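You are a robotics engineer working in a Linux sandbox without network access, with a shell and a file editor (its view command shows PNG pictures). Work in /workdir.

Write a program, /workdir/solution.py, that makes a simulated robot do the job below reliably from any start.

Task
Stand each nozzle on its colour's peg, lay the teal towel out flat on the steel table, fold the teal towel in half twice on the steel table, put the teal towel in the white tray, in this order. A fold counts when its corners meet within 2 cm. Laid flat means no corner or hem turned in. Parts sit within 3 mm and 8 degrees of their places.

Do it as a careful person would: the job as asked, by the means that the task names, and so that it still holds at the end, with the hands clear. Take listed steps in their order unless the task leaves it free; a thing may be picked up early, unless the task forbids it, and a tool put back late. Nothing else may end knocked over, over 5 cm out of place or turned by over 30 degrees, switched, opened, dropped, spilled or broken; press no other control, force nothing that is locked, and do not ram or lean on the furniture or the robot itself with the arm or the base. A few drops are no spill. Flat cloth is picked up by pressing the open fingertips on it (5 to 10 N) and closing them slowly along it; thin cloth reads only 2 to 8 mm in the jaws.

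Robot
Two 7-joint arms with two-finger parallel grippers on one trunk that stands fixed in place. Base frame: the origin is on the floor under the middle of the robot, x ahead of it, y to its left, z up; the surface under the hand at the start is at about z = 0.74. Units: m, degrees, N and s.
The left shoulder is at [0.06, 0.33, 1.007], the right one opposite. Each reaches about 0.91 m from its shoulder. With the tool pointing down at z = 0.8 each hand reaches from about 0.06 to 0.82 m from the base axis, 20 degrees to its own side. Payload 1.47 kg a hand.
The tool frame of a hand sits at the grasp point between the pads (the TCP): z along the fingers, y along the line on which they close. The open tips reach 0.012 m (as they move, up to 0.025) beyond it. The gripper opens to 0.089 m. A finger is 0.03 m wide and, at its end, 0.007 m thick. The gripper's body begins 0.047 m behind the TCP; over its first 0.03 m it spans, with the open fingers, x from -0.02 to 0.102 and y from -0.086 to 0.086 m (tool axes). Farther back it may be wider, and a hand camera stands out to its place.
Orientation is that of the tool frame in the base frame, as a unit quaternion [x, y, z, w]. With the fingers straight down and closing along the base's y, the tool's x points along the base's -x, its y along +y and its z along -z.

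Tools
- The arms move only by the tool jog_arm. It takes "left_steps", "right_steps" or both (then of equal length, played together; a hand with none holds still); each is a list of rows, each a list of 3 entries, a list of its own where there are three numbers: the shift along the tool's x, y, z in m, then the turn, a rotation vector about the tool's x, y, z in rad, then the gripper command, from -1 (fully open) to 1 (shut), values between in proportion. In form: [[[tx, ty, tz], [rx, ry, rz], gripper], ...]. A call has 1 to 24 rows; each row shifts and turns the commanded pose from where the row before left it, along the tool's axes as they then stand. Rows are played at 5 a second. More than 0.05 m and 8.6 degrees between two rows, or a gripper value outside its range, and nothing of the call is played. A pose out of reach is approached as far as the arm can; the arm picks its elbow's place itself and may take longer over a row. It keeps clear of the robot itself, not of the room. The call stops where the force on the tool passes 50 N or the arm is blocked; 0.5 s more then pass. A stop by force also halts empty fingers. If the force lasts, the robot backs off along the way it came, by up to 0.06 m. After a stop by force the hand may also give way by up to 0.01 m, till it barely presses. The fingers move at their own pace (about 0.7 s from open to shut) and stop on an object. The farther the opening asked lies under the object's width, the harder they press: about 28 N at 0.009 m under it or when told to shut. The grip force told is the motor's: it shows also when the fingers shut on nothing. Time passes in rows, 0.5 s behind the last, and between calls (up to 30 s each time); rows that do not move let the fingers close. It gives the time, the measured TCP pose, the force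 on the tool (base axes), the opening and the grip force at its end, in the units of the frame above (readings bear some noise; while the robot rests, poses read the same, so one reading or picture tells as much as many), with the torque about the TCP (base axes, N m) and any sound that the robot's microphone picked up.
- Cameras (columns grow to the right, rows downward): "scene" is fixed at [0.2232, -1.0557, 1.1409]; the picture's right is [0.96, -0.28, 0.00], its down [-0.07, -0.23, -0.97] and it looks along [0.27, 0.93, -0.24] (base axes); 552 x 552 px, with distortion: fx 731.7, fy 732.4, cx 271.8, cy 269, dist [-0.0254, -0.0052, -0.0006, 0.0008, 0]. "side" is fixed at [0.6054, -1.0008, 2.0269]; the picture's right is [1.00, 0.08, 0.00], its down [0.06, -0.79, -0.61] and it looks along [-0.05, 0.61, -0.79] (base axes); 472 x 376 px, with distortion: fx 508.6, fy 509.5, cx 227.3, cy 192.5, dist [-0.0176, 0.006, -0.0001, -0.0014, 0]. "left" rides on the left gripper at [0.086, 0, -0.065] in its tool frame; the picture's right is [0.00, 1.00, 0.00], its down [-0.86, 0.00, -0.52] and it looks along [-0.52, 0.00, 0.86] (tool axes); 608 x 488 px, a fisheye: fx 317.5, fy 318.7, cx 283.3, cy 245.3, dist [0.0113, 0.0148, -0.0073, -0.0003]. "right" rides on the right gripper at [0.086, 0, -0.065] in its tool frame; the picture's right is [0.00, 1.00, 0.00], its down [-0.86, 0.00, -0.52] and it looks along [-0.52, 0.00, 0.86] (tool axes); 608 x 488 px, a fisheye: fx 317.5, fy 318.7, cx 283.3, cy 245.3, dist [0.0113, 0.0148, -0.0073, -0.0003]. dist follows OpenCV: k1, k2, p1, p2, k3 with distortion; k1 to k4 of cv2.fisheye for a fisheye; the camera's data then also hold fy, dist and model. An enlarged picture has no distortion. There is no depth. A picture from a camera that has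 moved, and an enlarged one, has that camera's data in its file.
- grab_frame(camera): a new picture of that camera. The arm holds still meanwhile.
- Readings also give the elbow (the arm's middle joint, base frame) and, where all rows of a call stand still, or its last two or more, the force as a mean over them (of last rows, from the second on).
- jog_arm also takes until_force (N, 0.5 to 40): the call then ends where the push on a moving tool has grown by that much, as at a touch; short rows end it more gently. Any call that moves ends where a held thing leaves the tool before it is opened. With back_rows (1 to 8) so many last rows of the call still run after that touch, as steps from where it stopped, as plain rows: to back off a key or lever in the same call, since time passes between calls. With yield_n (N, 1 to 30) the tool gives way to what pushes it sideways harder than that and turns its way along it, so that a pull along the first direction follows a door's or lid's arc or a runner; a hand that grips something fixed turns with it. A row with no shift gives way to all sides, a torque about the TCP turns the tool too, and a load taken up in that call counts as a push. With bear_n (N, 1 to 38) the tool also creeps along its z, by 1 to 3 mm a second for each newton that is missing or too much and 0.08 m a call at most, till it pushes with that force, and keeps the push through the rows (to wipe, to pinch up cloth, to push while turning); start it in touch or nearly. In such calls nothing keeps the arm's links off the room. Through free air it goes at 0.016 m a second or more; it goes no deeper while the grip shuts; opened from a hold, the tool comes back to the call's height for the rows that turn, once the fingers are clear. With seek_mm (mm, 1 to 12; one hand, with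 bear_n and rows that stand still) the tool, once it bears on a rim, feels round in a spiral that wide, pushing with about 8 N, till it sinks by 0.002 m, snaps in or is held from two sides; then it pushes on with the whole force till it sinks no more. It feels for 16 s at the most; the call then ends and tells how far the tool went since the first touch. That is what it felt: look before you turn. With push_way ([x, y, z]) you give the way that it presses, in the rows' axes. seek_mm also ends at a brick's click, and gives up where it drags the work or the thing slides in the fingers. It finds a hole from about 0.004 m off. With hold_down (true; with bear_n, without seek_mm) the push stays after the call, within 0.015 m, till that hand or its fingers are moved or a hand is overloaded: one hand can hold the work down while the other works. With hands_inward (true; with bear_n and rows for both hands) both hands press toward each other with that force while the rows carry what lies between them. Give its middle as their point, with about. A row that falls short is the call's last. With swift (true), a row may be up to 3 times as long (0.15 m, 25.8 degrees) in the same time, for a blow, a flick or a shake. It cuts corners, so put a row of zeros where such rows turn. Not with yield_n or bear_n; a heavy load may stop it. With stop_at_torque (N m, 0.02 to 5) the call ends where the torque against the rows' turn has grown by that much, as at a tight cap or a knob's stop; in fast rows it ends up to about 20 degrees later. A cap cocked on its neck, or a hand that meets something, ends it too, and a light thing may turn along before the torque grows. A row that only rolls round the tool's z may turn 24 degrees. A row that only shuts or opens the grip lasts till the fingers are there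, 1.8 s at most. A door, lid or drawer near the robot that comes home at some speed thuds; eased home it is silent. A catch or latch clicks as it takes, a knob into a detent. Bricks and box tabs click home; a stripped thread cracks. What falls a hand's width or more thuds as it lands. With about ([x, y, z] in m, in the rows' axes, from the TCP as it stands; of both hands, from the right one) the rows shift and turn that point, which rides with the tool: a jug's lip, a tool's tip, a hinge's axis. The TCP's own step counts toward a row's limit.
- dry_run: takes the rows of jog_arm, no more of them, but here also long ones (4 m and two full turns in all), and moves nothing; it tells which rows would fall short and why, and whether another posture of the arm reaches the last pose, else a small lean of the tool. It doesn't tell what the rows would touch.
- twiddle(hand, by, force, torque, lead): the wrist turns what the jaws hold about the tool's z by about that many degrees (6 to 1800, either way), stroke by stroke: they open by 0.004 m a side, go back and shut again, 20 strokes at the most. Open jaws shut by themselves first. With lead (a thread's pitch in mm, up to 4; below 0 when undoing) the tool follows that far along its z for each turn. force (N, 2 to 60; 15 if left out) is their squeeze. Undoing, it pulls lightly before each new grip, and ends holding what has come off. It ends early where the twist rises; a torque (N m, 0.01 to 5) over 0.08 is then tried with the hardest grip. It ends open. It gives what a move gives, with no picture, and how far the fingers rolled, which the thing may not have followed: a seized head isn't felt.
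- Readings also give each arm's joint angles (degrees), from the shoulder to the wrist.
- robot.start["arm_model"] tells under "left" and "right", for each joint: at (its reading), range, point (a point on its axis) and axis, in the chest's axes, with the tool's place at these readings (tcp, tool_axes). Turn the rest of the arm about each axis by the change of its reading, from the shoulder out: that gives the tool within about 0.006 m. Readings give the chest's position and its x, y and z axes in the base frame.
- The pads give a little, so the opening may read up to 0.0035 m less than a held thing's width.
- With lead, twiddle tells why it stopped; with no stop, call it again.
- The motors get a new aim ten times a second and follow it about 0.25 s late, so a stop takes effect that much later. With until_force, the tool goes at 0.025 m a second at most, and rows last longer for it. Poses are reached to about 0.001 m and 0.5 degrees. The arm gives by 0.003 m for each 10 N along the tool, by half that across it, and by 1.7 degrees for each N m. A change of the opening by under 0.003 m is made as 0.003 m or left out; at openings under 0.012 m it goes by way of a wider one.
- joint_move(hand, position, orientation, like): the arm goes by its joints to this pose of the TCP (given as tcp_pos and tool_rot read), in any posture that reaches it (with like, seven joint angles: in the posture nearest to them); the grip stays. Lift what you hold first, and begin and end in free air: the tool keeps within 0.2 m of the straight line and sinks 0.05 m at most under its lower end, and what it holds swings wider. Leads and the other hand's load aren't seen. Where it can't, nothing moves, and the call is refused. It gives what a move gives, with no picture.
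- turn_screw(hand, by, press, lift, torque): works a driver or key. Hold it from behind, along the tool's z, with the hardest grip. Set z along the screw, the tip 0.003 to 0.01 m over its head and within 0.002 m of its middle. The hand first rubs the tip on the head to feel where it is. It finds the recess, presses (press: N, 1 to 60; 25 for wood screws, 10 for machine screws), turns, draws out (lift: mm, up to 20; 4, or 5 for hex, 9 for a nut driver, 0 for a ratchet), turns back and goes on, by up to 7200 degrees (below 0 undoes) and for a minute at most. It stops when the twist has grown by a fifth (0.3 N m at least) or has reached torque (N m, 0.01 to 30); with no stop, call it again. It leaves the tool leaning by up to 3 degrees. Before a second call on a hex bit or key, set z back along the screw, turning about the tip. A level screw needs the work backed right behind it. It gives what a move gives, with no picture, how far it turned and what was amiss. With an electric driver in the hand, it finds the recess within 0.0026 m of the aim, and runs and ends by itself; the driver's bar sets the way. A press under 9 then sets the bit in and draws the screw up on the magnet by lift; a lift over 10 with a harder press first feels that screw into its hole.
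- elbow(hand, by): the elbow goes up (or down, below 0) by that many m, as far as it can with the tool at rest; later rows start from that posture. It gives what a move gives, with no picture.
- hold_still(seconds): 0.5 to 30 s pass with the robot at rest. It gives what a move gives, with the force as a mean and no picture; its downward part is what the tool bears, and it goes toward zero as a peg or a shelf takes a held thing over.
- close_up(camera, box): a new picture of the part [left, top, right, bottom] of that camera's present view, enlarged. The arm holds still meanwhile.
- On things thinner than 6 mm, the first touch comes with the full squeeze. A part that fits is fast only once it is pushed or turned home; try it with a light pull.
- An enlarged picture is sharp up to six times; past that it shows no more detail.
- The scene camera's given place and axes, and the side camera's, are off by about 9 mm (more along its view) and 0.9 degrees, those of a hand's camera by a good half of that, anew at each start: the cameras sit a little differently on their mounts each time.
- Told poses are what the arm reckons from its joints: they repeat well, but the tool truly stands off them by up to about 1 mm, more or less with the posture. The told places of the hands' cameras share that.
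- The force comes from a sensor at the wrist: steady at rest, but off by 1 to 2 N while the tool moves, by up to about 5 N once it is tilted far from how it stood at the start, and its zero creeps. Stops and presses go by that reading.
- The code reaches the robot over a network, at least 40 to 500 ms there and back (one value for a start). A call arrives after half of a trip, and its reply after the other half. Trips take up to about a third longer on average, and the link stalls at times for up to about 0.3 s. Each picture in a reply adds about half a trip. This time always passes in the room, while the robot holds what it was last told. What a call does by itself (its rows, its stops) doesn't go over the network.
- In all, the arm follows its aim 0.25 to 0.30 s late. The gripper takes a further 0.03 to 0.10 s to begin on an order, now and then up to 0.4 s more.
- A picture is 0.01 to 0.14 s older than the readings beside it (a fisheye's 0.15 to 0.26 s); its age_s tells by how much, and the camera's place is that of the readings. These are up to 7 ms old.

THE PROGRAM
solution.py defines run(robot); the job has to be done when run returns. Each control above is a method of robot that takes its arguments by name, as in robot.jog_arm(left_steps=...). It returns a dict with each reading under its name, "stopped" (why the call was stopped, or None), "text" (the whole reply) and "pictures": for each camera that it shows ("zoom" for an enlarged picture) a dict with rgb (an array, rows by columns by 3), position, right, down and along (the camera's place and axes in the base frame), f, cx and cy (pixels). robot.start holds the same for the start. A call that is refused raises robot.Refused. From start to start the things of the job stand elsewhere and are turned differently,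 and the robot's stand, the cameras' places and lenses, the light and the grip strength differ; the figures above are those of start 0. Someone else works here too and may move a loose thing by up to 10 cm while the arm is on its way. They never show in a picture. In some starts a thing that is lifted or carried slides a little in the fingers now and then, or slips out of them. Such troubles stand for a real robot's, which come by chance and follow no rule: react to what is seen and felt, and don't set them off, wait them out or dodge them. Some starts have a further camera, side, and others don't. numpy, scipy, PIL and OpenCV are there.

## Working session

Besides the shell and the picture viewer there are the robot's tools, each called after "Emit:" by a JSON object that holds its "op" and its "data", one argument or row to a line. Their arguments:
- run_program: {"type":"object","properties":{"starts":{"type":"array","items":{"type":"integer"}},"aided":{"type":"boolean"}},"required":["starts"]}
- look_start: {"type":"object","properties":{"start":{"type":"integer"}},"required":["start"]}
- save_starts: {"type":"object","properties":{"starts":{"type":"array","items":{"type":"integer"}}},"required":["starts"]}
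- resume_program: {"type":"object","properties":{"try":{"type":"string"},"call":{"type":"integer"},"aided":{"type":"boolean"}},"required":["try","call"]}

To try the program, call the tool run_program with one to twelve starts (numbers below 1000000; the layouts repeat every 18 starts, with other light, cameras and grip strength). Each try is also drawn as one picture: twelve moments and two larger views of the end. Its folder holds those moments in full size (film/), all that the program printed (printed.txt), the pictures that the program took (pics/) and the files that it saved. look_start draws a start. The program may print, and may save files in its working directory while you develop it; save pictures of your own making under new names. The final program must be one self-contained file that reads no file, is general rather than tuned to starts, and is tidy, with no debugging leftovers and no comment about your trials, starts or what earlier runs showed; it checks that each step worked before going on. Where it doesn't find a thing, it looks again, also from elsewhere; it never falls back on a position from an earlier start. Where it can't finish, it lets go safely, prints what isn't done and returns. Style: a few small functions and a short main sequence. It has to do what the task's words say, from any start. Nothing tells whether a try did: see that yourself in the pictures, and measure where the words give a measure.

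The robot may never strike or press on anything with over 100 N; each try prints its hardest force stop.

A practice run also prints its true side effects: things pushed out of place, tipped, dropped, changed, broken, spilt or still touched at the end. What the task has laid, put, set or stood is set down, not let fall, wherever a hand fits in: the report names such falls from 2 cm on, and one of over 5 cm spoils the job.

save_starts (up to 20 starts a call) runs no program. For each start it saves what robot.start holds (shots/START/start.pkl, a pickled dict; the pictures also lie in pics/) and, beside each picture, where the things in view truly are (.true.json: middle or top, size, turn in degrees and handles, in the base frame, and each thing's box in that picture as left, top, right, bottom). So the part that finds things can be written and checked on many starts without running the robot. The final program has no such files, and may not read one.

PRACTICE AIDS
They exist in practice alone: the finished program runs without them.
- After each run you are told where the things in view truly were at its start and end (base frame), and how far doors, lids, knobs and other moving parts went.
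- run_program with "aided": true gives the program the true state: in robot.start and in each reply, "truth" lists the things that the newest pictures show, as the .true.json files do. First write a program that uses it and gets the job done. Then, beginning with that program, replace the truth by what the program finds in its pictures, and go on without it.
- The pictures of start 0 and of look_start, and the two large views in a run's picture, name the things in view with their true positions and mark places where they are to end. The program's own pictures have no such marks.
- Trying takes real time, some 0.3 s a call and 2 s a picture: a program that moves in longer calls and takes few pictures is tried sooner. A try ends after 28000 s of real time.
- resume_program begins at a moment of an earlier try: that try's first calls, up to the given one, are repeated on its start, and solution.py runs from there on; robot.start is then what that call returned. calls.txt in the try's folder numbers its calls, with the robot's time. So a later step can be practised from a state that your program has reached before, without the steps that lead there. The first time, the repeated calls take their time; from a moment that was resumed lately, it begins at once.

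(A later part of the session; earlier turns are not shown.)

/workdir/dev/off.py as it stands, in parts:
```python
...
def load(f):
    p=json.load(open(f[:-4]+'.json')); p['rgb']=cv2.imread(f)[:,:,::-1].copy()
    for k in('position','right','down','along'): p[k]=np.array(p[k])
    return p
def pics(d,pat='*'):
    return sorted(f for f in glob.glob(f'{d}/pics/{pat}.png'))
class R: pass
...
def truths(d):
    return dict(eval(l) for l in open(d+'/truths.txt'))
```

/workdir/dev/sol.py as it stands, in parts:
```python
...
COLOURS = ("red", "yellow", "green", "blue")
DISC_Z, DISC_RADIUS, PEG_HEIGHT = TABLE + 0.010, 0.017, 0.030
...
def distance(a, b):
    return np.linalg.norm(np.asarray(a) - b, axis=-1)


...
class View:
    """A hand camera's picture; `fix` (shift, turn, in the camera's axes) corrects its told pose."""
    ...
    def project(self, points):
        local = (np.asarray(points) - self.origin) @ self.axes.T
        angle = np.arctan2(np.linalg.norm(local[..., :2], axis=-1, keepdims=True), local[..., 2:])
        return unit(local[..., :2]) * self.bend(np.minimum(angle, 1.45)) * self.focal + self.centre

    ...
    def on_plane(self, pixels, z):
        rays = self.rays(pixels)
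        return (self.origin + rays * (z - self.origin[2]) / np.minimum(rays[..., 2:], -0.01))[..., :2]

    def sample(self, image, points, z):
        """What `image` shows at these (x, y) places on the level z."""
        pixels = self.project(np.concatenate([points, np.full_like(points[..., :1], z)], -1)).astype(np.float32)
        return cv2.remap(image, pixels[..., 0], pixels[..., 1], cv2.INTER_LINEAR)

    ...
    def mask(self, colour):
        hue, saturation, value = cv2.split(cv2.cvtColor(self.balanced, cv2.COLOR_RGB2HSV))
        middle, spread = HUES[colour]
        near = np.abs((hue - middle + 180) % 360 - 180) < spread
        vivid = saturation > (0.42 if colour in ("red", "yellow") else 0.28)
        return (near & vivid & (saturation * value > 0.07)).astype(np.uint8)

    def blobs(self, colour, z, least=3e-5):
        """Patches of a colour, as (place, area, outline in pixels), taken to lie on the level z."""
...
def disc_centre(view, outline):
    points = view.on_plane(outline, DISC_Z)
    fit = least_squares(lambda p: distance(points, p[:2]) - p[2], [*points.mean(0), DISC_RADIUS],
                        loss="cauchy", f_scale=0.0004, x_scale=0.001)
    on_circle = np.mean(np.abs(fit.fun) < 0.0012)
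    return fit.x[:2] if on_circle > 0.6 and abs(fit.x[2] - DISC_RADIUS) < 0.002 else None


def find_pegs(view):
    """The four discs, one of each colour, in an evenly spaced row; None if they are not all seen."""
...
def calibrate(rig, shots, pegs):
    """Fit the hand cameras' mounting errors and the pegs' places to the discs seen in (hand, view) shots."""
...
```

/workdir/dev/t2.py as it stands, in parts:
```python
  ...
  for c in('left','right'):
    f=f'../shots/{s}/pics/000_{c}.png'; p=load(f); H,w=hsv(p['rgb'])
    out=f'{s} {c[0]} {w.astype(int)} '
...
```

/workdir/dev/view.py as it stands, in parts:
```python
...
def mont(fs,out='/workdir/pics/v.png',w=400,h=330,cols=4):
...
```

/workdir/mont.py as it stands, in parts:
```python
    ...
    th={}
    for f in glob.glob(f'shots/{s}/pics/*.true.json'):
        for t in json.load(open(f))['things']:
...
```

```bash
cd /workdir/dev; cat p2_rig.py p3_survey.py
```

```text
# ---------------------------------------------------------------- arms

def attitude(yaw, lean):
    """Fingers down, turned by `yaw` (0: camera toward the robot), the tips swung by `lean` (x, y)."""
    return (Rotation.from_rotvec([lean[1], -lean[0], 0], degrees=True)
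            * Rotation.from_euler("z", yaw, degrees=True) * Rotation.from_quat([0, 1, 0, 0]))


class Arm:
    """An arm's kinematics, to foresee what it reaches and where its elbow goes."""

    def __init__(self, model, chest):
        self.at, self.range = np.array(model["at"]), np.array(model["range"])
        self.axes, self.points = np.array(model["axis"]), np.array(model["point"]) + chest
        self.tcp, self.tool = np.array(model["tcp"]) + chest, np.array(model["tool_axes"]).T

    def chain(self, joints):
        """The joints' points and axes, the TCP and the tool's axes at these joint angles."""
        turns = Rotation.from_rotvec(self.axes * (joints - self.at)[:, None], degrees=True).as_matrix()
        turn, shift, points, axes = np.eye(3), np.zeros(3), [], []
        for point, axis, own in zip(self.points, self.axes, turns):
            points.append(turn @ point + shift)
            axes.append(turn @ axis)
            shift, turn = shift + turn @ (point - own @ point), turn @ own
        return np.array(points), np.array(axes), turn @ self.tcp + shift, turn @ self.tool

    def settle(self, joints, pose, swivel=0.0):
        """The least change of the joints that reaches a pose, after `swivel` degrees of self-motion."""
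        goal = attitude(pose[3], pose[4:6]).as_matrix()
        for step in range(3):
            points, axes, tcp, tool = self.chain(joints)
            jacobian = np.c_[np.cross(axes, tcp - points), axes].T
            error = np.r_[pose[:3] - tcp, Rotation.from_matrix(goal @ tool.T).as_rotvec()]
            joints = joints + np.degrees(np.linalg.lstsq(jacobian, error, rcond=1e-3)[0])
            if swivel and not step:
                free = np.linalg.svd(jacobian)[2][-1]
                joints = joints + swivel * free * np.sign(free[0] - free[2])
        return joints

    def sweep(self, joints, track):
        """How far to the left the elbow's housing gets along a track; inf if a joint nears its limit."""
        widest = -np.inf
        for pose in track:
            joints = self.settle(joints, pose)
            points, axes = self.chain(joints)[:2]
            widest = max(widest, points[3, 1] + 0.13 * max(axes[3, 1], 0.45))
            if np.any(np.abs(joints - self.range.mean(1)) > np.ptp(self.range, axis=1) / 2 - 2):
                return np.inf
        return widest


class Rig:
    """Both arms, driven by absolute poses [x, y, z, yaw, lean x, lean y, opening]."""

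    def __init__(self, robot):
        self.robot = robot
        self.reading = dict(robot.start)
        self.fix = {hand: np.zeros(6) for hand in HANDS}
        self.left_arm = Arm(robot.start["arm_model"]["left"], robot.start["chest position"])
        self.wall = 0.49                    # until it is seen: as near as leaves room for the arm
        self.aim = {}
        for hand in HANDS:
            yaw = SIDE[hand] * (self.reading[hand + "_joint angles"][6] + 170)
            gap = 0 if self.reading[hand + "_grasp_force"] > 5 else self.width(hand)
            self.aim[hand] = np.array([0, 0, 0, yaw, 0, 0, gap])
            self.sync(hand)

    def call(self, control, **arguments):
        reply = getattr(self.robot, control)(**arguments)
        self.reading.update(reply)
        return reply

    def place(self, hand):
        return np.array(self.reading[hand + "_tcp_pos"])

    def force(self, hand):
        return np.array(self.reading[hand + "_wrist_force"])

    def width(self, hand):
        return self.reading[hand + "_grip_width"]

    def look(self, hand):
        return View(self.call("grab_frame", camera=hand)["pictures"][hand], self.fix[hand])

    def sync(self, hand):
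        """Take the measured pose as the commanded one."""
        measured = Rotation.from_quat(self.reading[hand + "_tool_rot"])
        along = measured.apply([0, 0, 1])
        lean = unit(along[:2]) * np.degrees(np.arctan2(np.hypot(*along[:2]), -along[2]))
        last = self.aim[hand][3]
        yaw = last - (attitude(last, lean).inv() * measured).as_rotvec(degrees=True)[2]
        self.aim[hand] = np.r_[self.place(hand), yaw, lean, self.aim[hand][6]]

    def pose(self, hand, at=(), z=None, yaw=None, lean=None, gap=None):
        """The present pose with the given parts changed."""
        pose = self.aim[hand].copy()
        pose[:len(at)] = at
        for part, value in ((2, z), (3, yaw), (slice(4, 6), lean), (6, gap)):
            if value is not None:
                pose[part] = value
        return pose

    def rows(self, hand, track):
        rows = []
        for a, b in zip([self.aim[hand], *track], track):
            back = attitude(a[3], a[4:6]).inv()
            rows.append([back.apply(b[:3] - a[:3]).round(6).tolist(),
                         (back * attitude(b[3], b[4:6])).as_rotvec().round(6).tolist(),
                         float(np.clip(1 - 2 * b[6] / OPEN, -1, 1))])
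        return rows

    def tuck_elbow(self, track):
        """Swivel the left elbow beforehand if the track would swing it against the wall."""
        here, now = self.aim["left"], np.array(self.reading["left_joint angles"])
        widest = self.left_arm.sweep(now, track)
        if widest < self.wall - 0.012 or distance(here[:3], np.array(track)[:, :3]).max() < 0.02:
            return
        options = [(widest, now)]
        for swivel in (-10, 10):
            joints = now
            for count in range(1, 8):
                joints = self.left_arm.settle(joints, here, swivel)
                widest = self.left_arm.sweep(joints, [here, *track])
                options.append((max(widest, self.wall - 0.05) + 0.0015 * count, joints))
                if widest < self.wall - 0.05:
                    break
        best = min(options, key=lambda option: option[0])[1]
        note("  tuck", options[0][0], min(o[0] for o in options), now, best.round())  #D
        if best is not now:
            try:
                self.call("joint_move", hand="left", position=here[:3].tolist(), like=best.tolist(),
                          orientation=attitude(here[3], here[4:6]).as_quat().tolist())
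            except self.robot.Refused:
                return
            self.sync("left")

    def play(self, tracks, **options):
        """Play one pose a row; tells whether the hands went all the way."""
        for first in range(0, len(next(iter(tracks.values()))), 24):
            part = {hand: track[first:first + 24] for hand, track in tracks.items()}
            if "left" in part:
                self.tuck_elbow(part["left"])
            reply = self.call("jog_arm", **{hand + "_steps": self.rows(hand, part[hand]) for hand in part}, **options)
            arrived = not reply["stopped"]
            for hand in part:
                self.aim[hand] = part[hand][-1].copy()
                if reply["stopped"] or "bear_n" in options or distance(self.aim[hand][:3], self.place(hand)) > 0.006:
                    if not reply["stopped"] and "bear_n" not in options: note("  MISS", hand, self.aim[hand], self.place(hand))  #D
                    arrived = arrived and "bear_n" in options
                    self.sync(hand)
            if not arrived:
                return False
        return True

    def move(self, ways, step=0.045, **options):
        """Go straight from pose to pose; `ways` holds equally many poses for each hand that moves."""
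        turn = 22 if options.get("swift") else 8
        tracks = {hand: [self.aim[hand]] for hand in ways}
        for poses in zip(*ways.values()):
            changes = [pose - tracks[hand][-1] for hand, pose in zip(ways, poses)]
            count = max(max(np.linalg.norm(c[:3]) / step, (abs(c[3]) + np.hypot(*c[4:6])) / turn) for c in changes)
            count = max(1, int(np.ceil(count - 1e-6)))
            for hand, pose in zip(ways, poses):
                tracks[hand] += list(np.linspace(tracks[hand][-1], pose, count + 1)[1:])
        return self.play({hand: track[1:] for hand, track in tracks.items()}, **options)

    def go(self, hand, at=(), z=None, yaw=None, lean=None, gap=None, **options):
        return self.move({hand: [self.pose(hand, at, z, yaw, lean, gap)]}, **options)


# ---------------------------------------------------------------- survey

def disc_centre(view, outline):
    points = view.on_plane(outline, DISC_Z)
    fit = least_squares(lambda p: distance(points, p[:2]) - p[2], [*points.mean(0), DISC_RADIUS],
                        loss="cauchy", f_scale=0.0004, x_scale=0.001)
    on_circle = np.mean(np.abs(fit.fun) < 0.0012)
    return fit.x[:2] if on_circle > 0.6 and abs(fit.x[2] - DISC_RADIUS) < 0.002 else None


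def find_pegs(view):
    """The four discs, one of each colour, in an evenly spaced row; None if they are not all seen."""
    discs = [[centre for _, _, outline in view.blobs(colour, DISC_Z, 5e-4)
              if (centre := disc_centre(view, outline)) is not None] for colour in COLOURS]
    for row in itertools.product(*discs):
        row = np.array(row)
        steps = np.diff(row[np.argsort(row[:, np.ptp(row, axis=0).argmax()])], axis=0)
        if distance(steps, steps.mean(0)).max() < 0.005 and 0.04 < np.linalg.norm(steps.mean(0)) < 0.08:
            return row
    return None


def calibrate(rig, shots, pegs):
    """Fit the hand cameras' mounting errors and the pegs' places to the discs seen in (hand, view) shots."""
    sightings = []
    for hand, view in shots:
        for index, colour in enumerate(COLOURS):
            for place, _, outline in view.blobs(colour, DISC_Z, 5e-4):
                if distance(place, pegs[index]) < 0.03 and (centre := disc_centre(view, outline)) is not None:
                    sightings.append((HANDS.index(hand), view.picture, index, view.project([*centre, DISC_Z])))

    def misfit(p):
        fixes, places = p[:12].reshape(2, 6), p[12:].reshape(4, 2)
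        errors = [View(picture, fixes[hand]).on_plane(pixel, DISC_Z) - places[index]
                  for hand, picture, index, pixel in sightings]
        return np.r_[np.ravel(errors) / 0.0004, (fixes / np.repeat([0.004, 0.008], 3)).ravel(),
                     (places - pegs).ravel() / 0.03]

    fit = least_squares(misfit, np.r_[np.zeros(12), pegs.ravel()], loss="soft_l1", f_scale=2, x_scale=0.001)
    rig.fix = dict(zip(HANDS, fit.x[:12].reshape(2, 6)))
    note("calib", len(sightings), [s[0] for s in sightings].count(1), "rms mm", np.sqrt(np.mean(fit.fun[:-20] ** 2)) * 0.4, "fix", fit.x[:12] * 1000, "pegs", fit.x[12:])  #D
    return fit.x[12:].reshape(4, 2)


def table_edge(view, start, outward):
    """How far from `start` the table ends in the direction `outward`: the sharpest long step into the dark."""
    reach = np.arange(0.06, 0.3, 0.002)
    along = np.linspace(-0.08, 0.08, 41)[:, None, None] * np.array([outward[1], -outward[0]])
    band = view.sample(view.balanced, start + reach[:, None] * outward + along, TABLE)
    level = np.log(band + 0.05)
    drop = np.median((level[:, :-4] - level[:, 4:]).max(-1) * (band[:, 4:].sum(-1) > 0), 0)
    first = np.argmax(drop > min(0.18, 0.7 * drop.max()))
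    return reach[2:-2][first + drop[first:first + 5].argmax()]


class Bench:
    """The fixed things: the pegs, the table's front edge and the wall along its left edge."""

    def __init__(self, pegs, view):
        self.pegs = dict(zip(COLOURS, pegs))
        self.rack = pegs.mean(0)
        self.front = self.rack[0] - table_edge(view, self.rack, np.array([-1, 0]))
        self.wall = self.rack[1] + table_edge(view, self.rack + [0, 0.06], np.array([0, 1])) + 0.06 + WALL_GAP
        self.rack_end = pegs[:, 1].min() - 0.03


def turn_cameras_outward(rig):
    """The wrists start near a joint limit, where the elbows would swing wide: turn them before going anywhere."""
    ways = {}
    for hand in HANDS:
        yaw, goal = rig.aim[hand][3], 180 * SIDE[hand]
        ways[hand] = [rig.pose(hand, yaw=yaw + 0.22 * (goal - yaw)),
                      rig.pose(hand, HOME[hand][:3], yaw=yaw + 0.5 * (goal - yaw)), HOME[hand]]
    rig.move({hand: way[:1] for hand, way in ways.items()}, swift=True)
    rig.move({hand: way[1:] for hand, way in ways.items()}, swift=True)


def survey(rig):
    """Find the pegs, and calibrate both hand cameras on them from several sides."""
    shots = [(hand, View(rig.robot.start["pictures"][hand], rig.fix[hand])) for hand in HANDS]
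    turn_cameras_outward(rig)
    pegs = find_pegs(shots[0][1])
    for place in ((0.42, 0.26, 1.0), (0.55, 0.28, 0.98), (0.45, 0.12, 1.0), (0.34, 0.28, 0.98)):
        if pegs is None:
            rig.go("left", place, lean=(20, 0))
            pegs = find_pegs(rig.look("left"))
    if pegs is None:
        raise Unfinished("the pegs were not found")
    x, y = pegs.mean(0)
    for hand, at, yaw, lean in (("left", (x, y - 0.06, 0.96), 90, (0, 0)),
                                ("left", (x + 0.01, y, 0.86), 180, (5, 0)),
                                ("left", (x - 0.06, y, 0.98), 180, (12, 0))):
        rig.go(hand, at, yaw=yaw, lean=lean, swift=True)
        shots.append((hand, rig.look(hand)))
    overview = shots[-1][1].picture
    for at, yaw, lean in (((x - 0.06, y - 0.30, 0.98), -180, (20, 20)), ((x - 0.03, y - 0.26, 0.90), -260, (5, 15))):
        rig.go("right", at, yaw=yaw, lean=lean, swift=True)
        shots.append(("right", rig.look("right")))
    rig.move({"right": [HOME["right"]]}, swift=True)
    pegs = calibrate(rig, shots, pegs)
    bench = Bench(pegs, View(overview, rig.fix["left"]))
    rig.wall = bench.wall
    return bench
```

```bash
cd /workdir/dev; cat p4_nozzles.py; cat dbg.py build.py off.py view.py e6.py t4.py
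```

```text
# ---------------------------------------------------------------- nozzles

UP = np.array([0.0, 0.0, 1.0])
GRIP_Z = TABLE + 0.042          # TCP height at which the fingertips hold a standing nozzle's body
NOZZLE_GAP = 0.046
# Points on a hand's outline, in its tool frame: knuckles, camera, the box opposite it, wrist.
HAND_OUTLINE = np.array([[x, y, z] for x, half, z in ((-0.02, 0.07, -0.047), (0.02, 0.07, -0.047), (0.117, 0.02, -0.06),
                                                      (-0.062, 0.03, -0.085), (-0.05, 0.05, -0.17), (0.05, 0.05, -0.17),
                                                      (-0.08, 0.08, -0.25), (0.08, 0.08, -0.25)) for y in (-half, half)])


def body_misfit(view, outline, middle, axis):
    """How far (pixels) a patch's hull lies from that of a nozzle's body, leaving out the end behind its neck."""
    across = unit(np.cross(axis, [0.3, 0.8, 0.1]))
    ring = BODY_RADIUS * heading(np.arange(0, 360, 10)) @ [across, np.cross(axis, across)]
    ends = middle + np.outer([-0.5, 0.5], axis) * BODY_LENGTH
    rims = view.project(np.vstack([ends[0] + ring, ends[1] + ring]))
    foot, neck = view.project(ends)
    ways = heading(bearing(neck - foot) + np.linspace(70, 290, 23)).T
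    return (outline @ ways).max(0) + 0.3 - (rims @ ways).max(0)


def fit_standing(view, outline, base=TABLE):
    z = base + BODY_MIDDLE
    fit = least_squares(lambda p: body_misfit(view, outline, np.r_[p, z], UP), view.on_plane(outline.mean(0), z),
                        loss="soft_l1", f_scale=0.7, diff_step=1e-4)
    scale = distance(view.origin, np.r_[fit.x, z]) / view.focal[0]
    return fit.x, np.sqrt(np.mean(fit.fun ** 2)) * scale


def find_nozzle(view, bench, colour):
    """Where the nozzle of this colour stands on the table, away from its peg; None if it is not seen so."""
    patches = [(area, outline) for place, area, outline in view.blobs(colour, TABLE + BODY_MIDDLE, 1.2e-4)
               if distance(view.on_plane(outline.mean(0), DISC_Z), bench.pegs[colour]) > 0.022
               and place[0] > bench.front - 0.02 and place[1] < bench.wall + 0.02]
    fits = [fit_standing(view, outline) for _, outline in patches]
    note("   find", colour, fits, (truth(colour) or {}).get("centre"))  #D
    fits = [fit for fit in fits if fit[1] < 0.003]
    return min(fits, key=lambda fit: fit[1])[0] if fits else None


def plan_grasp(bench, place, others):
    """The hand's (room, yaw, lean) that keeps the fingers off the neighbours and the hand off the wall."""
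    plans = []
    obstacles = [(other, 0.014) for other in others] + [(peg, 0.011) for peg in bench.pegs.values()]
    for yaw, tilt in itertools.product(range(60, 271, 15), (0, 8, 16, -8, -16)):
        lean = tilt * heading(yaw)
        room = bench.wall - place[1] - attitude(yaw, lean).apply(HAND_OUTLINE)[:, 1].max()
        for other, radius in obstacles:
            offset = np.abs(heading(np.array([yaw, yaw + 90])) @ (other - place)) - [0.015, NOZZLE_GAP / 2 + 0.014]
            room = min(room, np.linalg.norm(np.maximum(offset, 0)) + min(offset.max(), 0) - radius)
        plans.append((min(room, 0.015) - 1e-5 * abs(yaw - 180) - 2e-4 * abs(tilt), yaw, lean))
    return max(plans, key=lambda plan: plan[0])


def pick_nozzle(rig, bench, colour, place, others):
    """Look again from just above, since it may have been moved meanwhile, then grip and lift it."""
    for _ in range(4):
        _, yaw, lean = plan_grasp(bench, place, others)
        rig.go("left", (*place, GRIP_Z + 0.06), yaw=yaw, lean=lean, gap=NOZZLE_GAP, swift=True)
        seen = find_nozzle(rig.look("left"), bench, colour)
        if seen is None:
            return False
        moved, place = distance(seen, place), seen
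        if moved < 0.008:
            break
    else:
        return False
    down = [rig.pose("left", (*place, GRIP_Z + 0.03)), rig.pose("left", (*place, GRIP_Z))]
    if not rig.move({"left": down}, step=0.015):
        return False
    rig.move({"left": [rig.pose("left", gap=gap) for gap in (0.032, 0.012)]})
    note("  grip", colour, place, yaw, lean, rig.width("left"), rig.force("left"))  #D
    peek("left")  #D
    rig.go("left", z=GRIP_Z + 0.058, step=0.03)
    return 0.017 < rig.width("left") < 0.026


def seat_nozzle(rig, peg):
    seated = GRIP_Z + DISC_Z - TABLE
    rig.go("left", peg)
    peek("left")  #D
    rig.go("left", z=seated + PEG_HEIGHT + 0.006)
    rig.go("left", z=seated - 0.005, until_force=4)
    note("  seat", rig.place("left"), rig.place("left")[2] - seated, rig.force("left"), rig.width("left"))  #D
    rig.go("left", gap=0.034)
    rig.go("left", z=GRIP_Z + 0.07)
    peek("left")  #D


def look_at_rack(rig, bench):
    rig.go("left", (*(bench.rack - [0.06, 0]), 0.98), yaw=180, lean=(12, 0), gap=OPEN, swift=True)
    return rig.look("left")


def place_nozzles(rig, bench):
    for _ in range(8):
        view = look_at_rack(rig, bench)
        loose = {colour: place for colour in COLOURS if (place := find_nozzle(view, bench, colour)) is not None}
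        if not loose:
            return
        others = {colour: [place for name, place in loose.items() if name != colour] for colour in loose}
        colour = max(loose, key=lambda name: plan_grasp(bench, loose[name], others[name])[0])
        if pick_nozzle(rig, bench, colour, loose[colour], others[colour]):
            seat_nozzle(rig, bench.pegs[colour])
        else:
            rig.go("left", gap=NOZZLE_GAP)
            rig.go("left", z=GRIP_Z + 0.07)


import time as _time, pickle as _pickle
_LOG = []
_T0 = _time.time()
_ROB = None
def _fmt(a):
    if isinstance(a, (float, np.floating)): return f"{a:.4f}".rstrip("0")
    if isinstance(a, np.ndarray) and a.dtype.kind == "f": return str(np.round(a, 4).tolist()).replace(" ", "")
    if isinstance(a, dict): return "{" + " ".join(f"{k}:{_fmt(v)}" for k, v in a.items()) + "}"
    if isinstance(a, (list, tuple)): return "[" + ",".join(_fmt(v) for v in a) + "]"
    return str(a)
def note(*a):
    if _ROB is None: print(*map(_fmt, a)); return
    with open("log.txt", "a") as f: f.write(f"[{_ROB.n} {_ROB.last.get('clock', 0):.0f}s] " + " ".join(map(_fmt, a)) + "\n")
def truth(name):
    for t in (_ROB.last.get("truth") or [] if _ROB else []):
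        if name in t["name"]: return t
def tt():
    t = truth("towel")
    return t and (t["own_corners"], t["lies_open"])
def peek(*cams):
    for c in cams:
        if c in _ROB.start["pictures"] or c == "scene": _ROB.grab_frame(camera=c)
def dump(tag, obj):
    if _ROB is not None: _pickle.dump(obj, open(f"d{_ROB.n:03d}_{tag}.pkl", "wb"))
def dimg(tag, img):
    if _ROB is not None: cv2.imwrite(f"d{_ROB.n:03d}_{tag}.png", img)
class _Spy:
    def __init__(s, robot):
        s.robot, s.start, s.Refused, s.n, s.last = robot, robot.start, robot.Refused, 0, dict(robot.start)
    def __getattr__(s, name):
        def f(**k):
            r = getattr(s.robot, name)(**k)
            s.n += 1; s.last.update(r)
            with open("trace.txt", "a") as o:
                t = truth("towel")
                o.write(f"{s.n} {name} t={s.last['clock']} w={_time.time()-_T0:.0f} " + _fmt({a: (len(b) if a.endswith('steps') else b) for a, b in k.items()}) + " " + " ".join(f"{h[0]}:{s.last[h+'_tcp_pos']} F{s.last[h+'_wrist_force']} g{s.last[h+'_grip_width']}/{s.last[h+'_grasp_force']} e{s.last[h+'_elbow']} q{s.last[h+'_joint angles']}".replace(", ", ",") for h in HANDS if h + "_steps" in k or k.get("hand") == h) + (f" T{t['own_corners']} {t['lies_open']}".replace(", ", ",") if t and name == "grab_frame" else "") + (f" STOP {r['stopped']}" if r.get("stopped") else "") + "".join(" | " + l for l in r["text"].split("\n") if not l.startswith(("left_", "right_", "chest", "clock", "left joints allow", "right joints allow")) and name not in ("grab_frame", "close_up")) + "\n")
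            if name in ("grab_frame", "close_up") and s.last.get("truth"):
                with open("truths.txt", "a") as o: o.write(repr((s.n, s.last["truth"])) + "\n")
            return r
        return f
_run = run
def run(robot):
    global _ROB
    _ROB = _Spy(robot)
    _run(_ROB)
import sys, glob, re
final = '--final' in sys.argv
extra = [a for a in sys.argv[1:] if a.endswith('.py')]
src = ''.join(open(f).read() for f in sorted(glob.glob('/workdir/dev/p[0-9]*.py')))
if final:
    src = ''.join(l for l in src.splitlines(True) if not l.rstrip().endswith('#D')).rstrip() + '\n'
else:
    src += ''.join('\n' + open(f).read() for f in extra)
    if 'def run(' not in src: src += '\ndef run(robot): pass\n'
    src += '\n' + open('/workdir/dev/dbg.py').read()
    open('/workdir/dev/sol.py', 'w').write(src)
if '--lib' not in sys.argv: open('/workdir/solution.py', 'w').write(src)
compile(src, 's', 'exec')
import json,glob,numpy as np,cv2,re
def load(f):
    p=json.load(open(f[:-4]+'.json')); p['rgb']=cv2.imread(f)[:,:,::-1].copy()
    for k in('position','right','down','along'): p[k]=np.array(p[k])
    return p
def pics(d,pat='*'):
    return sorted(f for f in glob.glob(f'{d}/pics/{pat}.png'))
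class R: pass
def fixes(d):
    for l in open(d+'/log.txt'):
        if 'calib' in l:
            v=np.array(eval(re.search(r'fix (\[.*?\])',l).group(1)))/1000
            return dict(left=v[:6],right=v[6:])
def truths(d):
    return dict(eval(l) for l in open(d+'/truths.txt'))
import glob,sys,numpy as np,cv2
def mont(fs,out='/workdir/pics/v.png',w=400,h=330,cols=4):
    im=[]
    for f in fs:
        a=cv2.imread(f) if isinstance(f,str) else f
        s=min(w/a.shape[1],h/a.shape[0]); a=cv2.resize(a,None,fx=s,fy=s,interpolation=cv2.INTER_AREA)
        b=np.zeros((h,w,3),np.uint8); b[:a.shape[0],:a.shape[1]]=a[:h,:w]
        if isinstance(f,str): cv2.putText(b,'/'.join(f.split('/')[-1:])[:-4],(3,14),0,0.5,(0,0,255),1)
        im.append(b)
    while len(im)%cols: im.append(im[0]*0)
    cv2.imwrite(out,np.vstack([np.hstack(im[i:i+cols]) for i in range(0,len(im),cols)]))
if __name__=='__main__':
    w,h,cols=map(int,sys.argv[1].split('x'))
    mont([f for f in sys.argv[2:] if '/000_' not in f],w=w,h=h,cols=cols)
def run(robot):
    rig = Rig(robot)
    bench = survey(rig)
    note("bench", vars(bench), truth("steel table"))
    place_nozzles(rig, bench)
    for c in COLOURS: note("END", c, truth(c), bench.pegs[c])
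import sol
from sol import *
from off import *
for d in sorted(glob.glob('../runs/007*')):
    fs=[f for f in pics(d) if 'left' in f or 'right' in f]
    shots=[('left' if 'left' in f else 'right',View(load(f),np.zeros(6))) for f in fs[:7]]
    rig=R(); pegs=calibrate(rig,shots,find_pegs(shots[0][1]))
    T=truths(d); t0=T[min(T)]
    out=''
    for f in fs[7:]:
        v=View(load(f),rig.fix['left'])
        if not 0.89<v.origin[2]<0.91: continue
        for t in t0:
            if 'nozzle' in t['name']:
                c=t['name'].split()[0]
                for pl,a,o in v.blobs(c,0.7615,1.2e-4):
                    if distance(pl,t['centre'][:2])<0.012 and distance(v.project(t['centre']),v.centre)<30:
                        x,e=fit_standing(v,o); out+=f" {c[0]}{((x-t['centre'][:2])*1000).round(1)} e{e*1000:.1f}"
    print(out)
```

```bash
cd /workdir/dev; python build.py --lib; cat > t5.py <<'E'
import sol
from sol import *
from off import *
import sys
for d in sorted(glob.glob('../runs/007*')):
    if d.split('start')[1] not in sys.argv[1:]: continue
    fs=[f for f in pics(d) if 'left' in f or 'right' in f]
    shots=[('left' if 'left' in f else 'right',View(load(f),np.zeros(6))) for f in fs[:7]]
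    rig=R(); pegs=calibrate(rig,shots,find_pegs(shots[0][1]))
    T=truths(d); t0=T[min(T)]
    print([ (t['name'],t.get('centre'),t.get('top')) for t in t0 if 'peg' in t['name'] or 'strip' in t['name'] or 'rack' in t['name']])
    for f,(hand,view) in zip(fs,shots):
        v=View(view.picture,rig.fix[hand]); out=''
        for i,c in enumerate(COLOURS):
            for place,_,o in view.blobs(c,DISC_Z,5e-4):
                if distance(place,pegs[i])<0.03 and (cen:=disc_centre(v,o)) is not None:
                    pts=v.on_plane(o,DISC_Z); r=np.median(distance(pts,cen))
                    out+=f" {c[0]}{((cen-pegs[i])*1000).round(1)} r{r*1000:.1f}"
        print(f.split('/')[-1],view.picture.get('age_s'),view.origin.round(3),out)
E
python t5.py 15 17 10; grep -n "" ../runs/007_start15/trace.txt | head -14 | cut -c1-330
```

```text
calib 24 8 rms mm 0.1618 fix [5.0874,1.5042,-6.2212,3.9827,-7.2196,2.7238,2.3792,-0.9387,4.0961,-4.6832,0.8605,2.562] pegs [0.4404,0.3357,0.4403,0.2815,0.4402,0.2275,0.4403,0.1732]
[]
000_left.png 0.246 [0.39  0.242 1.058]  r[0.  0.1] r16.3 y[0.2 0.1] r16.3 g[0.2 0.1] r15.7 b[0.1 0.1] r15.9
000_right.png 0.247 [ 0.362 -0.119  1.116]  r[-0.  -0.2] r15.9 y[0.1 0.1] r16.5 g[-0.1  0.1] r15.9 b[-0.1  0.4] r16.4
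006_left.png 0.245 [0.44  0.101 1.024]  r[-0.2  0. ] r16.5 y[-0.  -0.2] r16.6 g[ 0.1 -0.4] r16.1 b[ 0.1 -0.3] r16.5
008_left.png 0.22 [0.531 0.248 0.931]  r[0.1 0.1] r16.8 y[-0.1  0.1] r16.9 g[-0.  -0.1] r16.6 b[-0.2 -0.2] r16.9
011_left.png 0.215 [0.452 0.247 1.06 ]  r[ 0. -0.] r16.2 y[0. 0.] r16.2 g[-0.   0.2] r15.5 b[-0.2  0.3] r16.0
013_right.png 0.221 [ 0.44  -0.078  1.065]  y[-0.2  0. ] r16.4 g[-0.1  0.1] r16.1 b[-0.   0.1] r16.5
015_right.png 0.223 [ 0.422 -0.112  0.941]  b[ 0.1 -0.4] r16.9
calib 22 6 rms mm 0.355 fix [2.6536,-11.3383,-9.0661,6.4943,7.5649,-22.2921,-5.0786,12.3662,-1.5519,-18.6126,-0.7553,-11.6997] pegs [0.5935,0.3841,0.5921,0.3299,0.5911,0.2758,0.5899,0.2216]
[]
000_left.png 0.207 [0.291 0.268 1.165]  r[-0.1  0.2] r15.6 y[-0.1  0.1] r15.9 g[ 0.1 -0. ] r15.4 b[-0.2  0.1] r16.6
000_right.png 0.173 [ 0.356 -0.134  1.096]  b[ 0.9 -0.1] r16.4
006_left.png 0.209 [0.602 0.16  1.025]  r[0.6 0.4] r16.2 y[0.7 0.2] r16.5 g[ 0.2 -0.3] r16.2 b[ 0.  -0.1] r16.6
008_left.png 0.216 [0.692 0.307 0.932]  r[-0.2 -0.3] r16.7 y[ 0.1 -0. ] r16.9 g[ 0.  -0.1] r16.5 b[ 0.1 -0.2] r16.8
011_left.png 0.216 [0.612 0.307 1.06 ]  r[-0.1 -0.4] r16.0 y[ 0.1 -0.1] r16.2 g[-0.1  0. ] r15.5 b[0.  0.4] r16.3
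013_right.png 0.166 [ 0.601 -0.021  1.065]  y[-0.4 -0.2] r16.3 g[-0.2  0.3] r15.7 b[0.1 0.8] r16.4
015_right.png 0.183 [ 0.581 -0.053  0.941]  b[-1.  -0.9] r16.2
calib 22 6 rms mm 0.3491 fix [6.5959,-2.6481,-6.4575,6.2386,2.4817,-1.7018,-0.6914,3.7824,8.3999,-9.7867,-2.0693,-3.4847] pegs [0.6416,0.4365,0.6414,0.3815,0.641,0.3269,0.6404,0.2723]
[]
000_left.png 0.25 [0.388 0.432 1.08 ]  r[-0.3  0. ] r15.8 y[-0.2  0.3] r16.1 g[-0.   0.2] r15.6 b[ 0.1 -0.1] r16.4
000_right.png 0.186 [ 0.304 -0.033  1.135]  y[ 0.1 -0.1] r15.3 b[0.2 0.3] r16.3
006_left.png 0.255 [0.642 0.204 1.023]  r[ 0.7 -0.2] r16.2 y[0.4 0. ] r16.5 g[0.3 0.1] r16.0 b[0.2 0.1] r16.6
008_left.png 0.228 [0.733 0.351 0.931]  r[0.  0.7] r17.0 y[-0.   0.3] r17.2 g[ 0.1 -0.3] r16.6 b[ 0.4 -0.6] r16.9
011_left.png 0.254 [0.653 0.35  1.06 ]  r[-0.3 -0.4] r16.1 y[-0.3 -0.1] r16.2 g[-0.5 -0.1] r15.7 b[-0.1 -0.1] r16.2
013_right.png 0.195 [0.641 0.023 1.065]  y[ 0.  -0.3] r16.2 g[-0.   0.2] r15.5 b[-0.2  1.3] r16.3
015_right.png 0.183 [ 0.622 -0.009  0.941]  b[-0.7 -0.3] r16.5
1:1 jog_arm t=1.0 w=2 {left_steps:2 right_steps:2 swift:True} l:[0.3779,0.2673,1.1004] F[0.3,0.1,0.0] g0.0888/0.1 e[-0.0239,0.394,1.2851] q[30.3,-30.6,-13.7,122.4,-7.0,87.5,-121.5] r:[0.4429,-0.1342,1.0321] F[-0.1,0.2,-0.1] g0.0888/0.0 e[0.073,-0.3449,1.3039] q[50.5,-10.2,-21.6,116.3,-3.9,73.2,-109.9]
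2:2 joint_move t=2.6 w=6 {hand:left position:[0.3778,0.2671,1.1004] like:[-6.8213,-30.5314,12.911,122.4654,6.5176,87.3261,-136.348] orientation:[-0.3387,0.9409,-0.0003,0.0009]} l:[0.3778,0.2668,1.1003] F[0.0,-0.1,0.2] g0.0888/0.0 e[-0.0421,0.3119,1.2859] q[-4.1,-30.2,11.1,122.5,5.5,87.2,-135.3]
3:3 jog_arm t=5.0 w=10 {left_steps:8 right_steps:8 swift:True} l:[0.4601,0.2598,1.0198] F[-0.1,0.0,0.1] g0.0888/0.1 e[0.0351,0.2881,1.3009] q[-25.4,-16.5,31.4,122.5,9.0,71.8,2.2] r:[0.4598,-0.26,1.0197] F[0.0,-0.3,0.1] g0.0888/0.0 e[0.0452,-0.3507,1.3041] q[25.5,-14.3,-14.0,122.7,-3.6,71.3,13.2]
4:4 jog_arm t=6.7 w=15 {left_steps:5 swift:True} l:[0.6025,0.2455,0.9611] F[-0.1,0.0,0.5] g0.0888/0.0 e[0.193,0.348,1.273] q[-19.7,17.8,32.6,98.4,-10.1,66.6,-74.4]
5:5 grab_frame t=6.7 w=18 {camera:left}  T[[0.604,-0.042,0.741],[0.614,-0.156,0.741],[0.68,-0.109,0.741],[0.749,0.093,0.741]] 0.29
6:6 jog_arm t=8.5 w=21 {left_steps:5 swift:True} l:[0.6114,0.3054,0.8599] F[-0.1,-0.1,0.3] g0.0888/0.0 e[0.2071,0.351,1.2651] q[-14.3,20.2,18.2,111.7,-8.8,44.4,8.8]
7:7 grab_frame t=8.5 w=24 {camera:left}  T[[0.604,-0.042,0.741],[0.614,-0.156,0.741],[0.68,-0.109,0.741],[0.749,0.093,0.741]] 0.29
8:8 jog_arm t=10.2 w=27 {left_steps:4 swift:True} l:[0.5413,0.3061,0.9798] F[-0.1,0.6,-0.1] g0.0888/0.0 e[0.0781,0.3181,1.3039] q[-16.6,-7.0,19.0,125.7,2.6,48.7,1.1]
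9:9 grab_frame t=10.2 w=30 {camera:left}  T[[0.604,-0.042,0.741],[0.614,-0.156,0.741],[0.68,-0.109,0.741],[0.749,0.093,0.741]] 0.29
10:10 jog_arm t=12.4 w=34 {right_steps:7 swift:True} r:[0.542,0.0055,0.9802] F[-0.3,-0.6,1.1] g0.0888/0.1 e[0.126,-0.2849,1.2939] q[35.3,5.4,-1.5,118.9,11.5,28.5,25.0]
11:11 grab_frame t=12.4 w=35 {camera:right}  T[[0.604,-0.042,0.741],[0.614,-0.156,0.741],[0.68,-0.109,0.741],[0.749,0.093,0.741]] 0.29
12:12 jog_arm t=14.2 w=38 {right_steps:5 swift:True} r:[0.5712,0.0459,0.9001] F[0.0,0.0,0.9] g0.0888/0.1 e[0.196,-0.2111,1.2439] q[45.0,27.3,-13.4,96.1,21.8,46.7,100.2]
13:13 grab_frame t=14.2 w=39 {camera:right}  T[[0.604,-0.042,0.741],[0.614,-0.156,0.741],[0.68,-0.109,0.741],[0.749,0.093,0.741]] 0.29
14:14 jog_arm t=16.5 w=42 {right_steps:8 swift:True} r:[0.4593,-0.2596,1.0198] F[-0.4,0.0,-0.1] g0.0888/0.2 e[0.046,-0.3648,1.302] q[35.6,-15.4,-23.0,122.9,-6.2,71.3,15.3]
```

```bash
cd /workdir/runs; for d in 007*; do echo $d; grep -m2 -B1 grab_frame $d/trace.txt | cut -c1-32 | tr '\n' ' '; echo; grep calib $d/log.txt | cut -c1-60; done; ls 007_start15; head -20 007_start15/calls.txt | cut -c1-200; cat 007_start15/pics/006_left.json
```

```text
007_start10
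4 jog_arm t=7.8 w=13 {left_steps 5 grab_frame t=7.8 w=17 {camera: 6 jog_arm t=10.4 w=20 {left_step 7 grab_frame t=10.4 w=23 {camera 
[14 20s] calib 23 7 rms mm 0.1384 fix [5.2388,-0.2023,-2.916
007_start12
3 jog_arm t=5.9 w=9 {left_steps: 4 grab_frame t=5.9 w=13 {camera: 5 jog_arm t=8.4 w=17 {left_steps 6 grab_frame t=8.4 w=20 {camera: 
[13 19s] calib 23 7 rms mm 0.148 fix [0.9952,-1.1841,3.1795,
007_start15
4 jog_arm t=6.7 w=15 {left_steps 5 grab_frame t=6.7 w=18 {camera: 6 jog_arm t=8.5 w=21 {left_steps 7 grab_frame t=8.5 w=24 {camera: 
[14 16s] calib 21 5 rms mm 0.3656 fix [2.0263,-12.7723,-5.48
007_start17
4 jog_arm t=7.5 w=14 {left_steps 5 grab_frame t=7.5 w=17 {camera: 6 jog_arm t=9.3 w=20 {left_steps 7 grab_frame t=9.3 w=23 {camera: 
[14 19s] calib 22 6 rms mm 0.3505 fix [6.0545,-4.1509,-2.975
007_start3
3 jog_arm t=6.3 w=11 {left_steps 4 grab_frame t=6.3 w=14 {camera: 5 jog_arm t=8.6 w=18 {left_steps 6 grab_frame t=8.6 w=21 {camera: 
[13 18s] calib 21 5 rms mm 0.2068 fix [2.1096,-2.134,0.7661,
007_start8
3 jog_arm t=6.4 w=10 {left_steps 4 grab_frame t=6.4 w=15 {camera: 5 jog_arm t=9.2 w=19 {left_steps 6 grab_frame t=9.2 w=21 {camera: 
[13 21s] calib 24 8 rms mm 0.1955 fix [0.8707,-1.3507,-2.331
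calls.txt
film
film.png
log.txt
pics
printed.txt
solution.py
trace.txt
truths.txt
1 1.0 s jog_arm
2 2.6 s joint_move
3 5.0 s jog_arm
4 6.7 s jog_arm
5 6.8 s grab_frame
6 8.5 s jog_arm
7 8.6 s grab_frame
8 10.2 s jog_arm
9 10.3 s grab_frame
10 12.4 s jog_arm
11 12.5 s grab_frame
12 14.2 s jog_arm
13 14.2 s grab_frame
14 16.5 s jog_arm
15 17.9 s jog_arm
16 18.0 s grab_frame
17 19.5 s jog_arm
18 19.6 s grab_frame
19 21.3 s jog_arm
20 22.7 s jog_arm
{"position": [0.6021, 0.1597, 1.0252], "right": [-1.0, -0.0002, -0.0012], "down": [-0.0007, 0.8588, 0.5122], "along": [0.0009, 0.5123, -0.8588], "f": 317.5, "cx": 283.3, "cy": 245.3, "fy": 318.7, "dist": [0.0113, 0.0148, -0.0073, -0.0003], "model": "fisheye", "age_s": 0.209}
```

```bash
cd /workdir/dev; cat > t6.py <<'E'
import sol
from sol import *
from off import *
for d in sorted(glob.glob('../runs/007*')):
    fs=[f for f in pics(d) if 'left' in f][4:]
    out=d[-7:]
    for f in fs:
        v=View(load(f),np.zeros(6))
        if v.origin[2]>0.93: continue
        for c in COLOURS:
            m=v.mask(c)[215:330,235:335]
            if m.sum()>1500:
                ys,xs=np.nonzero(m); out+=f"\n  {f.split('/')[-1][:3]} z{v.origin[2]:.3f} {c[0]} n{m.sum()} {xs.mean():.1f} {ys.mean():.1f} top{ys.min()}" if 0 else f" [{v.origin[2]:.2f} {c[0]} {xs.mean():.0f},{ys.mean():.0f}]"
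    print(out)
E
python t6.py; grep seat ../runs/007*/log.txt | cut -c9-120
```

```text
start10 [0.85 r 34,88] [0.90 r 35,55] [0.92 r 38,22] [0.85 y 31,89] [0.90 y 35,56] [0.92 y 37,21] [0.90 g 34,47] [0.85 b 32,84] [0.90 b 35,49]
start12 [0.91 y 46,24] [0.85 y 46,93] [0.90 y 45,55] [0.92 y 44,23] [0.85 r 46,87] [0.90 r 46,56] [0.92 r 46,20] [0.91 g 45,49] [0.82 b 46,84] [0.88 b 46,74]
start15 [0.90 r 50,57] [0.92 r 49,35] [0.91 y 51,37] [0.90 y 47,58] [0.92 y 44,33] [0.90 g 49,48] [0.92 g 48,32] [0.90 b 47,51] [0.92 b 45,31]
start17 [0.85 r 40,94] [0.91 y 43,26] [0.85 y 43,96] [0.90 y 39,57] [0.92 y 42,25] [0.90 g 40,50] [0.90 b 39,51] [0.92 b 41,26]
_start3 [0.91 r 47,28] [0.85 r 45,91] [0.90 r 47,54] [0.92 r 46,25] [0.91 y 51,25] [0.85 y 46,90] [0.90 y 48,55] [0.92 y 48,23] [0.90 g 46,44] [0.90 b 48,50]
_start8 [0.85 r 44,91] [0.90 r 44,56] [0.92 r 42,25] [0.85 y 45,93] [0.90 y 44,58] [0.92 y 44,25] [0.93 b 46,72] [0.82 g 46,86] [0.88 g 45,72] [0.89 y 21,53]
007_start10/log.txt:[27 38s]   seat [0.4418,0.3362,0.7915] 0.0025 [0.9,0.2,0.3] 0.0216
007_start10/log.txt:[42 56s]   seat [0.441,0.2814,0.7916] 0.0026 [1.8,0.1,0.3] 0.0212
007_start10/log.txt:[57 75s]   seat [0.4399,0.2271,0.7916] 0.0026 [-0.2,0.3,0.3] 0.0216
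007_start10/log.txt:[72 96s]   seat [0.4393,0.1735,0.7918] 0.0028 [1.0,0.5,-0.2] 0.022
007_start12/log.txt:[25 37s]   seat [0.5421,0.2829,0.813] 0.024 [2.4,0.0,-0.2] 0.0216
007_start12/log.txt:[40 56s]   seat [0.5381,0.3368,0.792] 0.003 [-0.4,0.0,0.2] 0.022
007_start12/log.txt:[55 78s]   seat [0.5405,0.2282,0.7924] 0.0034 [1.3,1.1,-0.1] 0.022
007_start12/log.txt:[70 99s]   seat [0.5408,0.1739,0.7925] 0.0035 [-0.8,-0.9,0.4] 0.022
007_start15/log.txt:[26 29s]   seat [0.5945,0.3853,0.792] 0.003 [0.5,0.0,0.6] 0.0216
007_start15/log.txt:[41 43s]   seat [0.5923,0.3305,0.8183] 0.0293 [1.9,1.1,0.5] 0.0212
007_start15/log.txt:[57 60s]   seat [0.5921,0.2771,0.8186] 0.0296 [2.4,0.9,0.9] 0.0216
007_start15/log.txt:[72 77s]   seat [0.5903,0.2222,0.8193] 0.0303 [0.9,0.6,0.3] 0.022
007_start17/log.txt:[36 41s]   seat [0.6429,0.3817,0.8069] 0.0179 [3.0,0.0,-1.3] 0.022
007_start17/log.txt:[51 56s]   seat [0.6397,0.327,0.7915] 0.0025 [1.2,0.4,0.3] 0.022
007_start17/log.txt:[66 72s]   seat [0.6414,0.2729,0.7913] 0.0023 [1.9,1.7,-0.8] 0.0215
007_start3/log.txt:[25 33s]   seat [0.5419,0.3354,0.8001] 0.0111 [2.8,0.4,-0.8] 0.0221
007_start3/log.txt:[40 51s]   seat [0.5403,0.2827,0.7923] 0.0033 [1.5,1.9,-0.4] 0.0211
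007_start3/log.txt:[55 69s]   seat [0.5401,0.2265,0.793] 0.004 [-0.4,-0.1,0.4] 0.0211
007_start3/log.txt:[70 86s]   seat [0.5401,0.1743,0.7917] 0.0027 [0.0,0.2,0.4] 0.0216
007_start8/log.txt:[25 38s]   seat [0.4904,0.3857,0.7921] 0.0031 [0.0,0.4,0.4] 0.0216
007_start8/log.txt:[40 60s]   seat [0.4917,0.3313,0.792] 0.003 [0.7,0.8,0.1] 0.0216
007_start8/log.txt:[55 82s]   seat [0.4895,0.224,0.7913] 0.0023 [0.0,0.4,-0.3] 0.0221
007_start8/log.txt:[70 105s]   seat [0.4893,0.2782,0.792] 0.003 [0.2,0.5,-0.2] 0.0216
```

```bash
cd /workdir/dev; cat > t7.py <<'E'
import sol,json
from sol import *
from off import *
from view import mont
ims=[]
for s in range(18):
    d=f'../shots/{s}/pics'
    fs=sorted(glob.glob(d+'/*left.png')+glob.glob(d+'/*right.png'))
    t=None
    for f in glob.glob(d+'/*.true.json'):
        j=json.load(open(f)); j=j if isinstance(j,list) else j.get('things',j)
        for x in j:
            if 'towel' in x['name']: t=x
    c=np.array(t['centre'][:2])
    g=np.stack(np.meshgrid(np.arange(0.2,-0.2,-0.0015),np.arange(0.2,-0.2,-0.0015),indexing='ij'),-1)+c
    best=None
    for f in fs:
        v=View(load(f),np.zeros(6)); m=v.sample(v.mask('teal'),g,0.75).sum()
        if best is None or v.mask('teal').sum()>best[0]: best=(v.mask('teal').sum(),v)
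    v=best[1]
    im=np.clip(v.sample(v.balanced,g,0.745)*170,0,255).astype(np.uint8)[:,:,::-1].copy()
    for i,k in enumerate(t['own_corners']):
        p=v.on_plane(v.project(k),0.745); q=(0.2-(p-c))/0.0015
        cv2.circle(im,(int(q[1]),int(q[0])),3,(0,0,255) if k[2]<0.745 else (0,255,255),-1); cv2.putText(im,str(i),(int(q[1])+4,int(q[0])),0,0.45,(0,0,255),1)
    cv2.putText(im,str(s),(4,16),0,0.6,(255,0,0),2)
    ims.append(im)
print(t)
mont(ims,w=267,h=267,cols=6)
E
python t7.py
```

```text
{'name': 'teal towel', 'centre': [0.66, 0.074, 0.761], 'corners': [[0.748, 0.13, 0.745], [0.639, 0.173, 0.747], [0.557, 0.033, 0.743], [0.666, -0.019, 0.749]], 'top_z': 0.798, 'own_corners': [[0.609, 0.054, 0.741], [0.595, -0.032, 0.773], [0.693, -0.007, 0.76], [0.674, 0.102, 0.798]], 'lies_open': 0.25, 'box': [-7, 223, 114, 333]}
```

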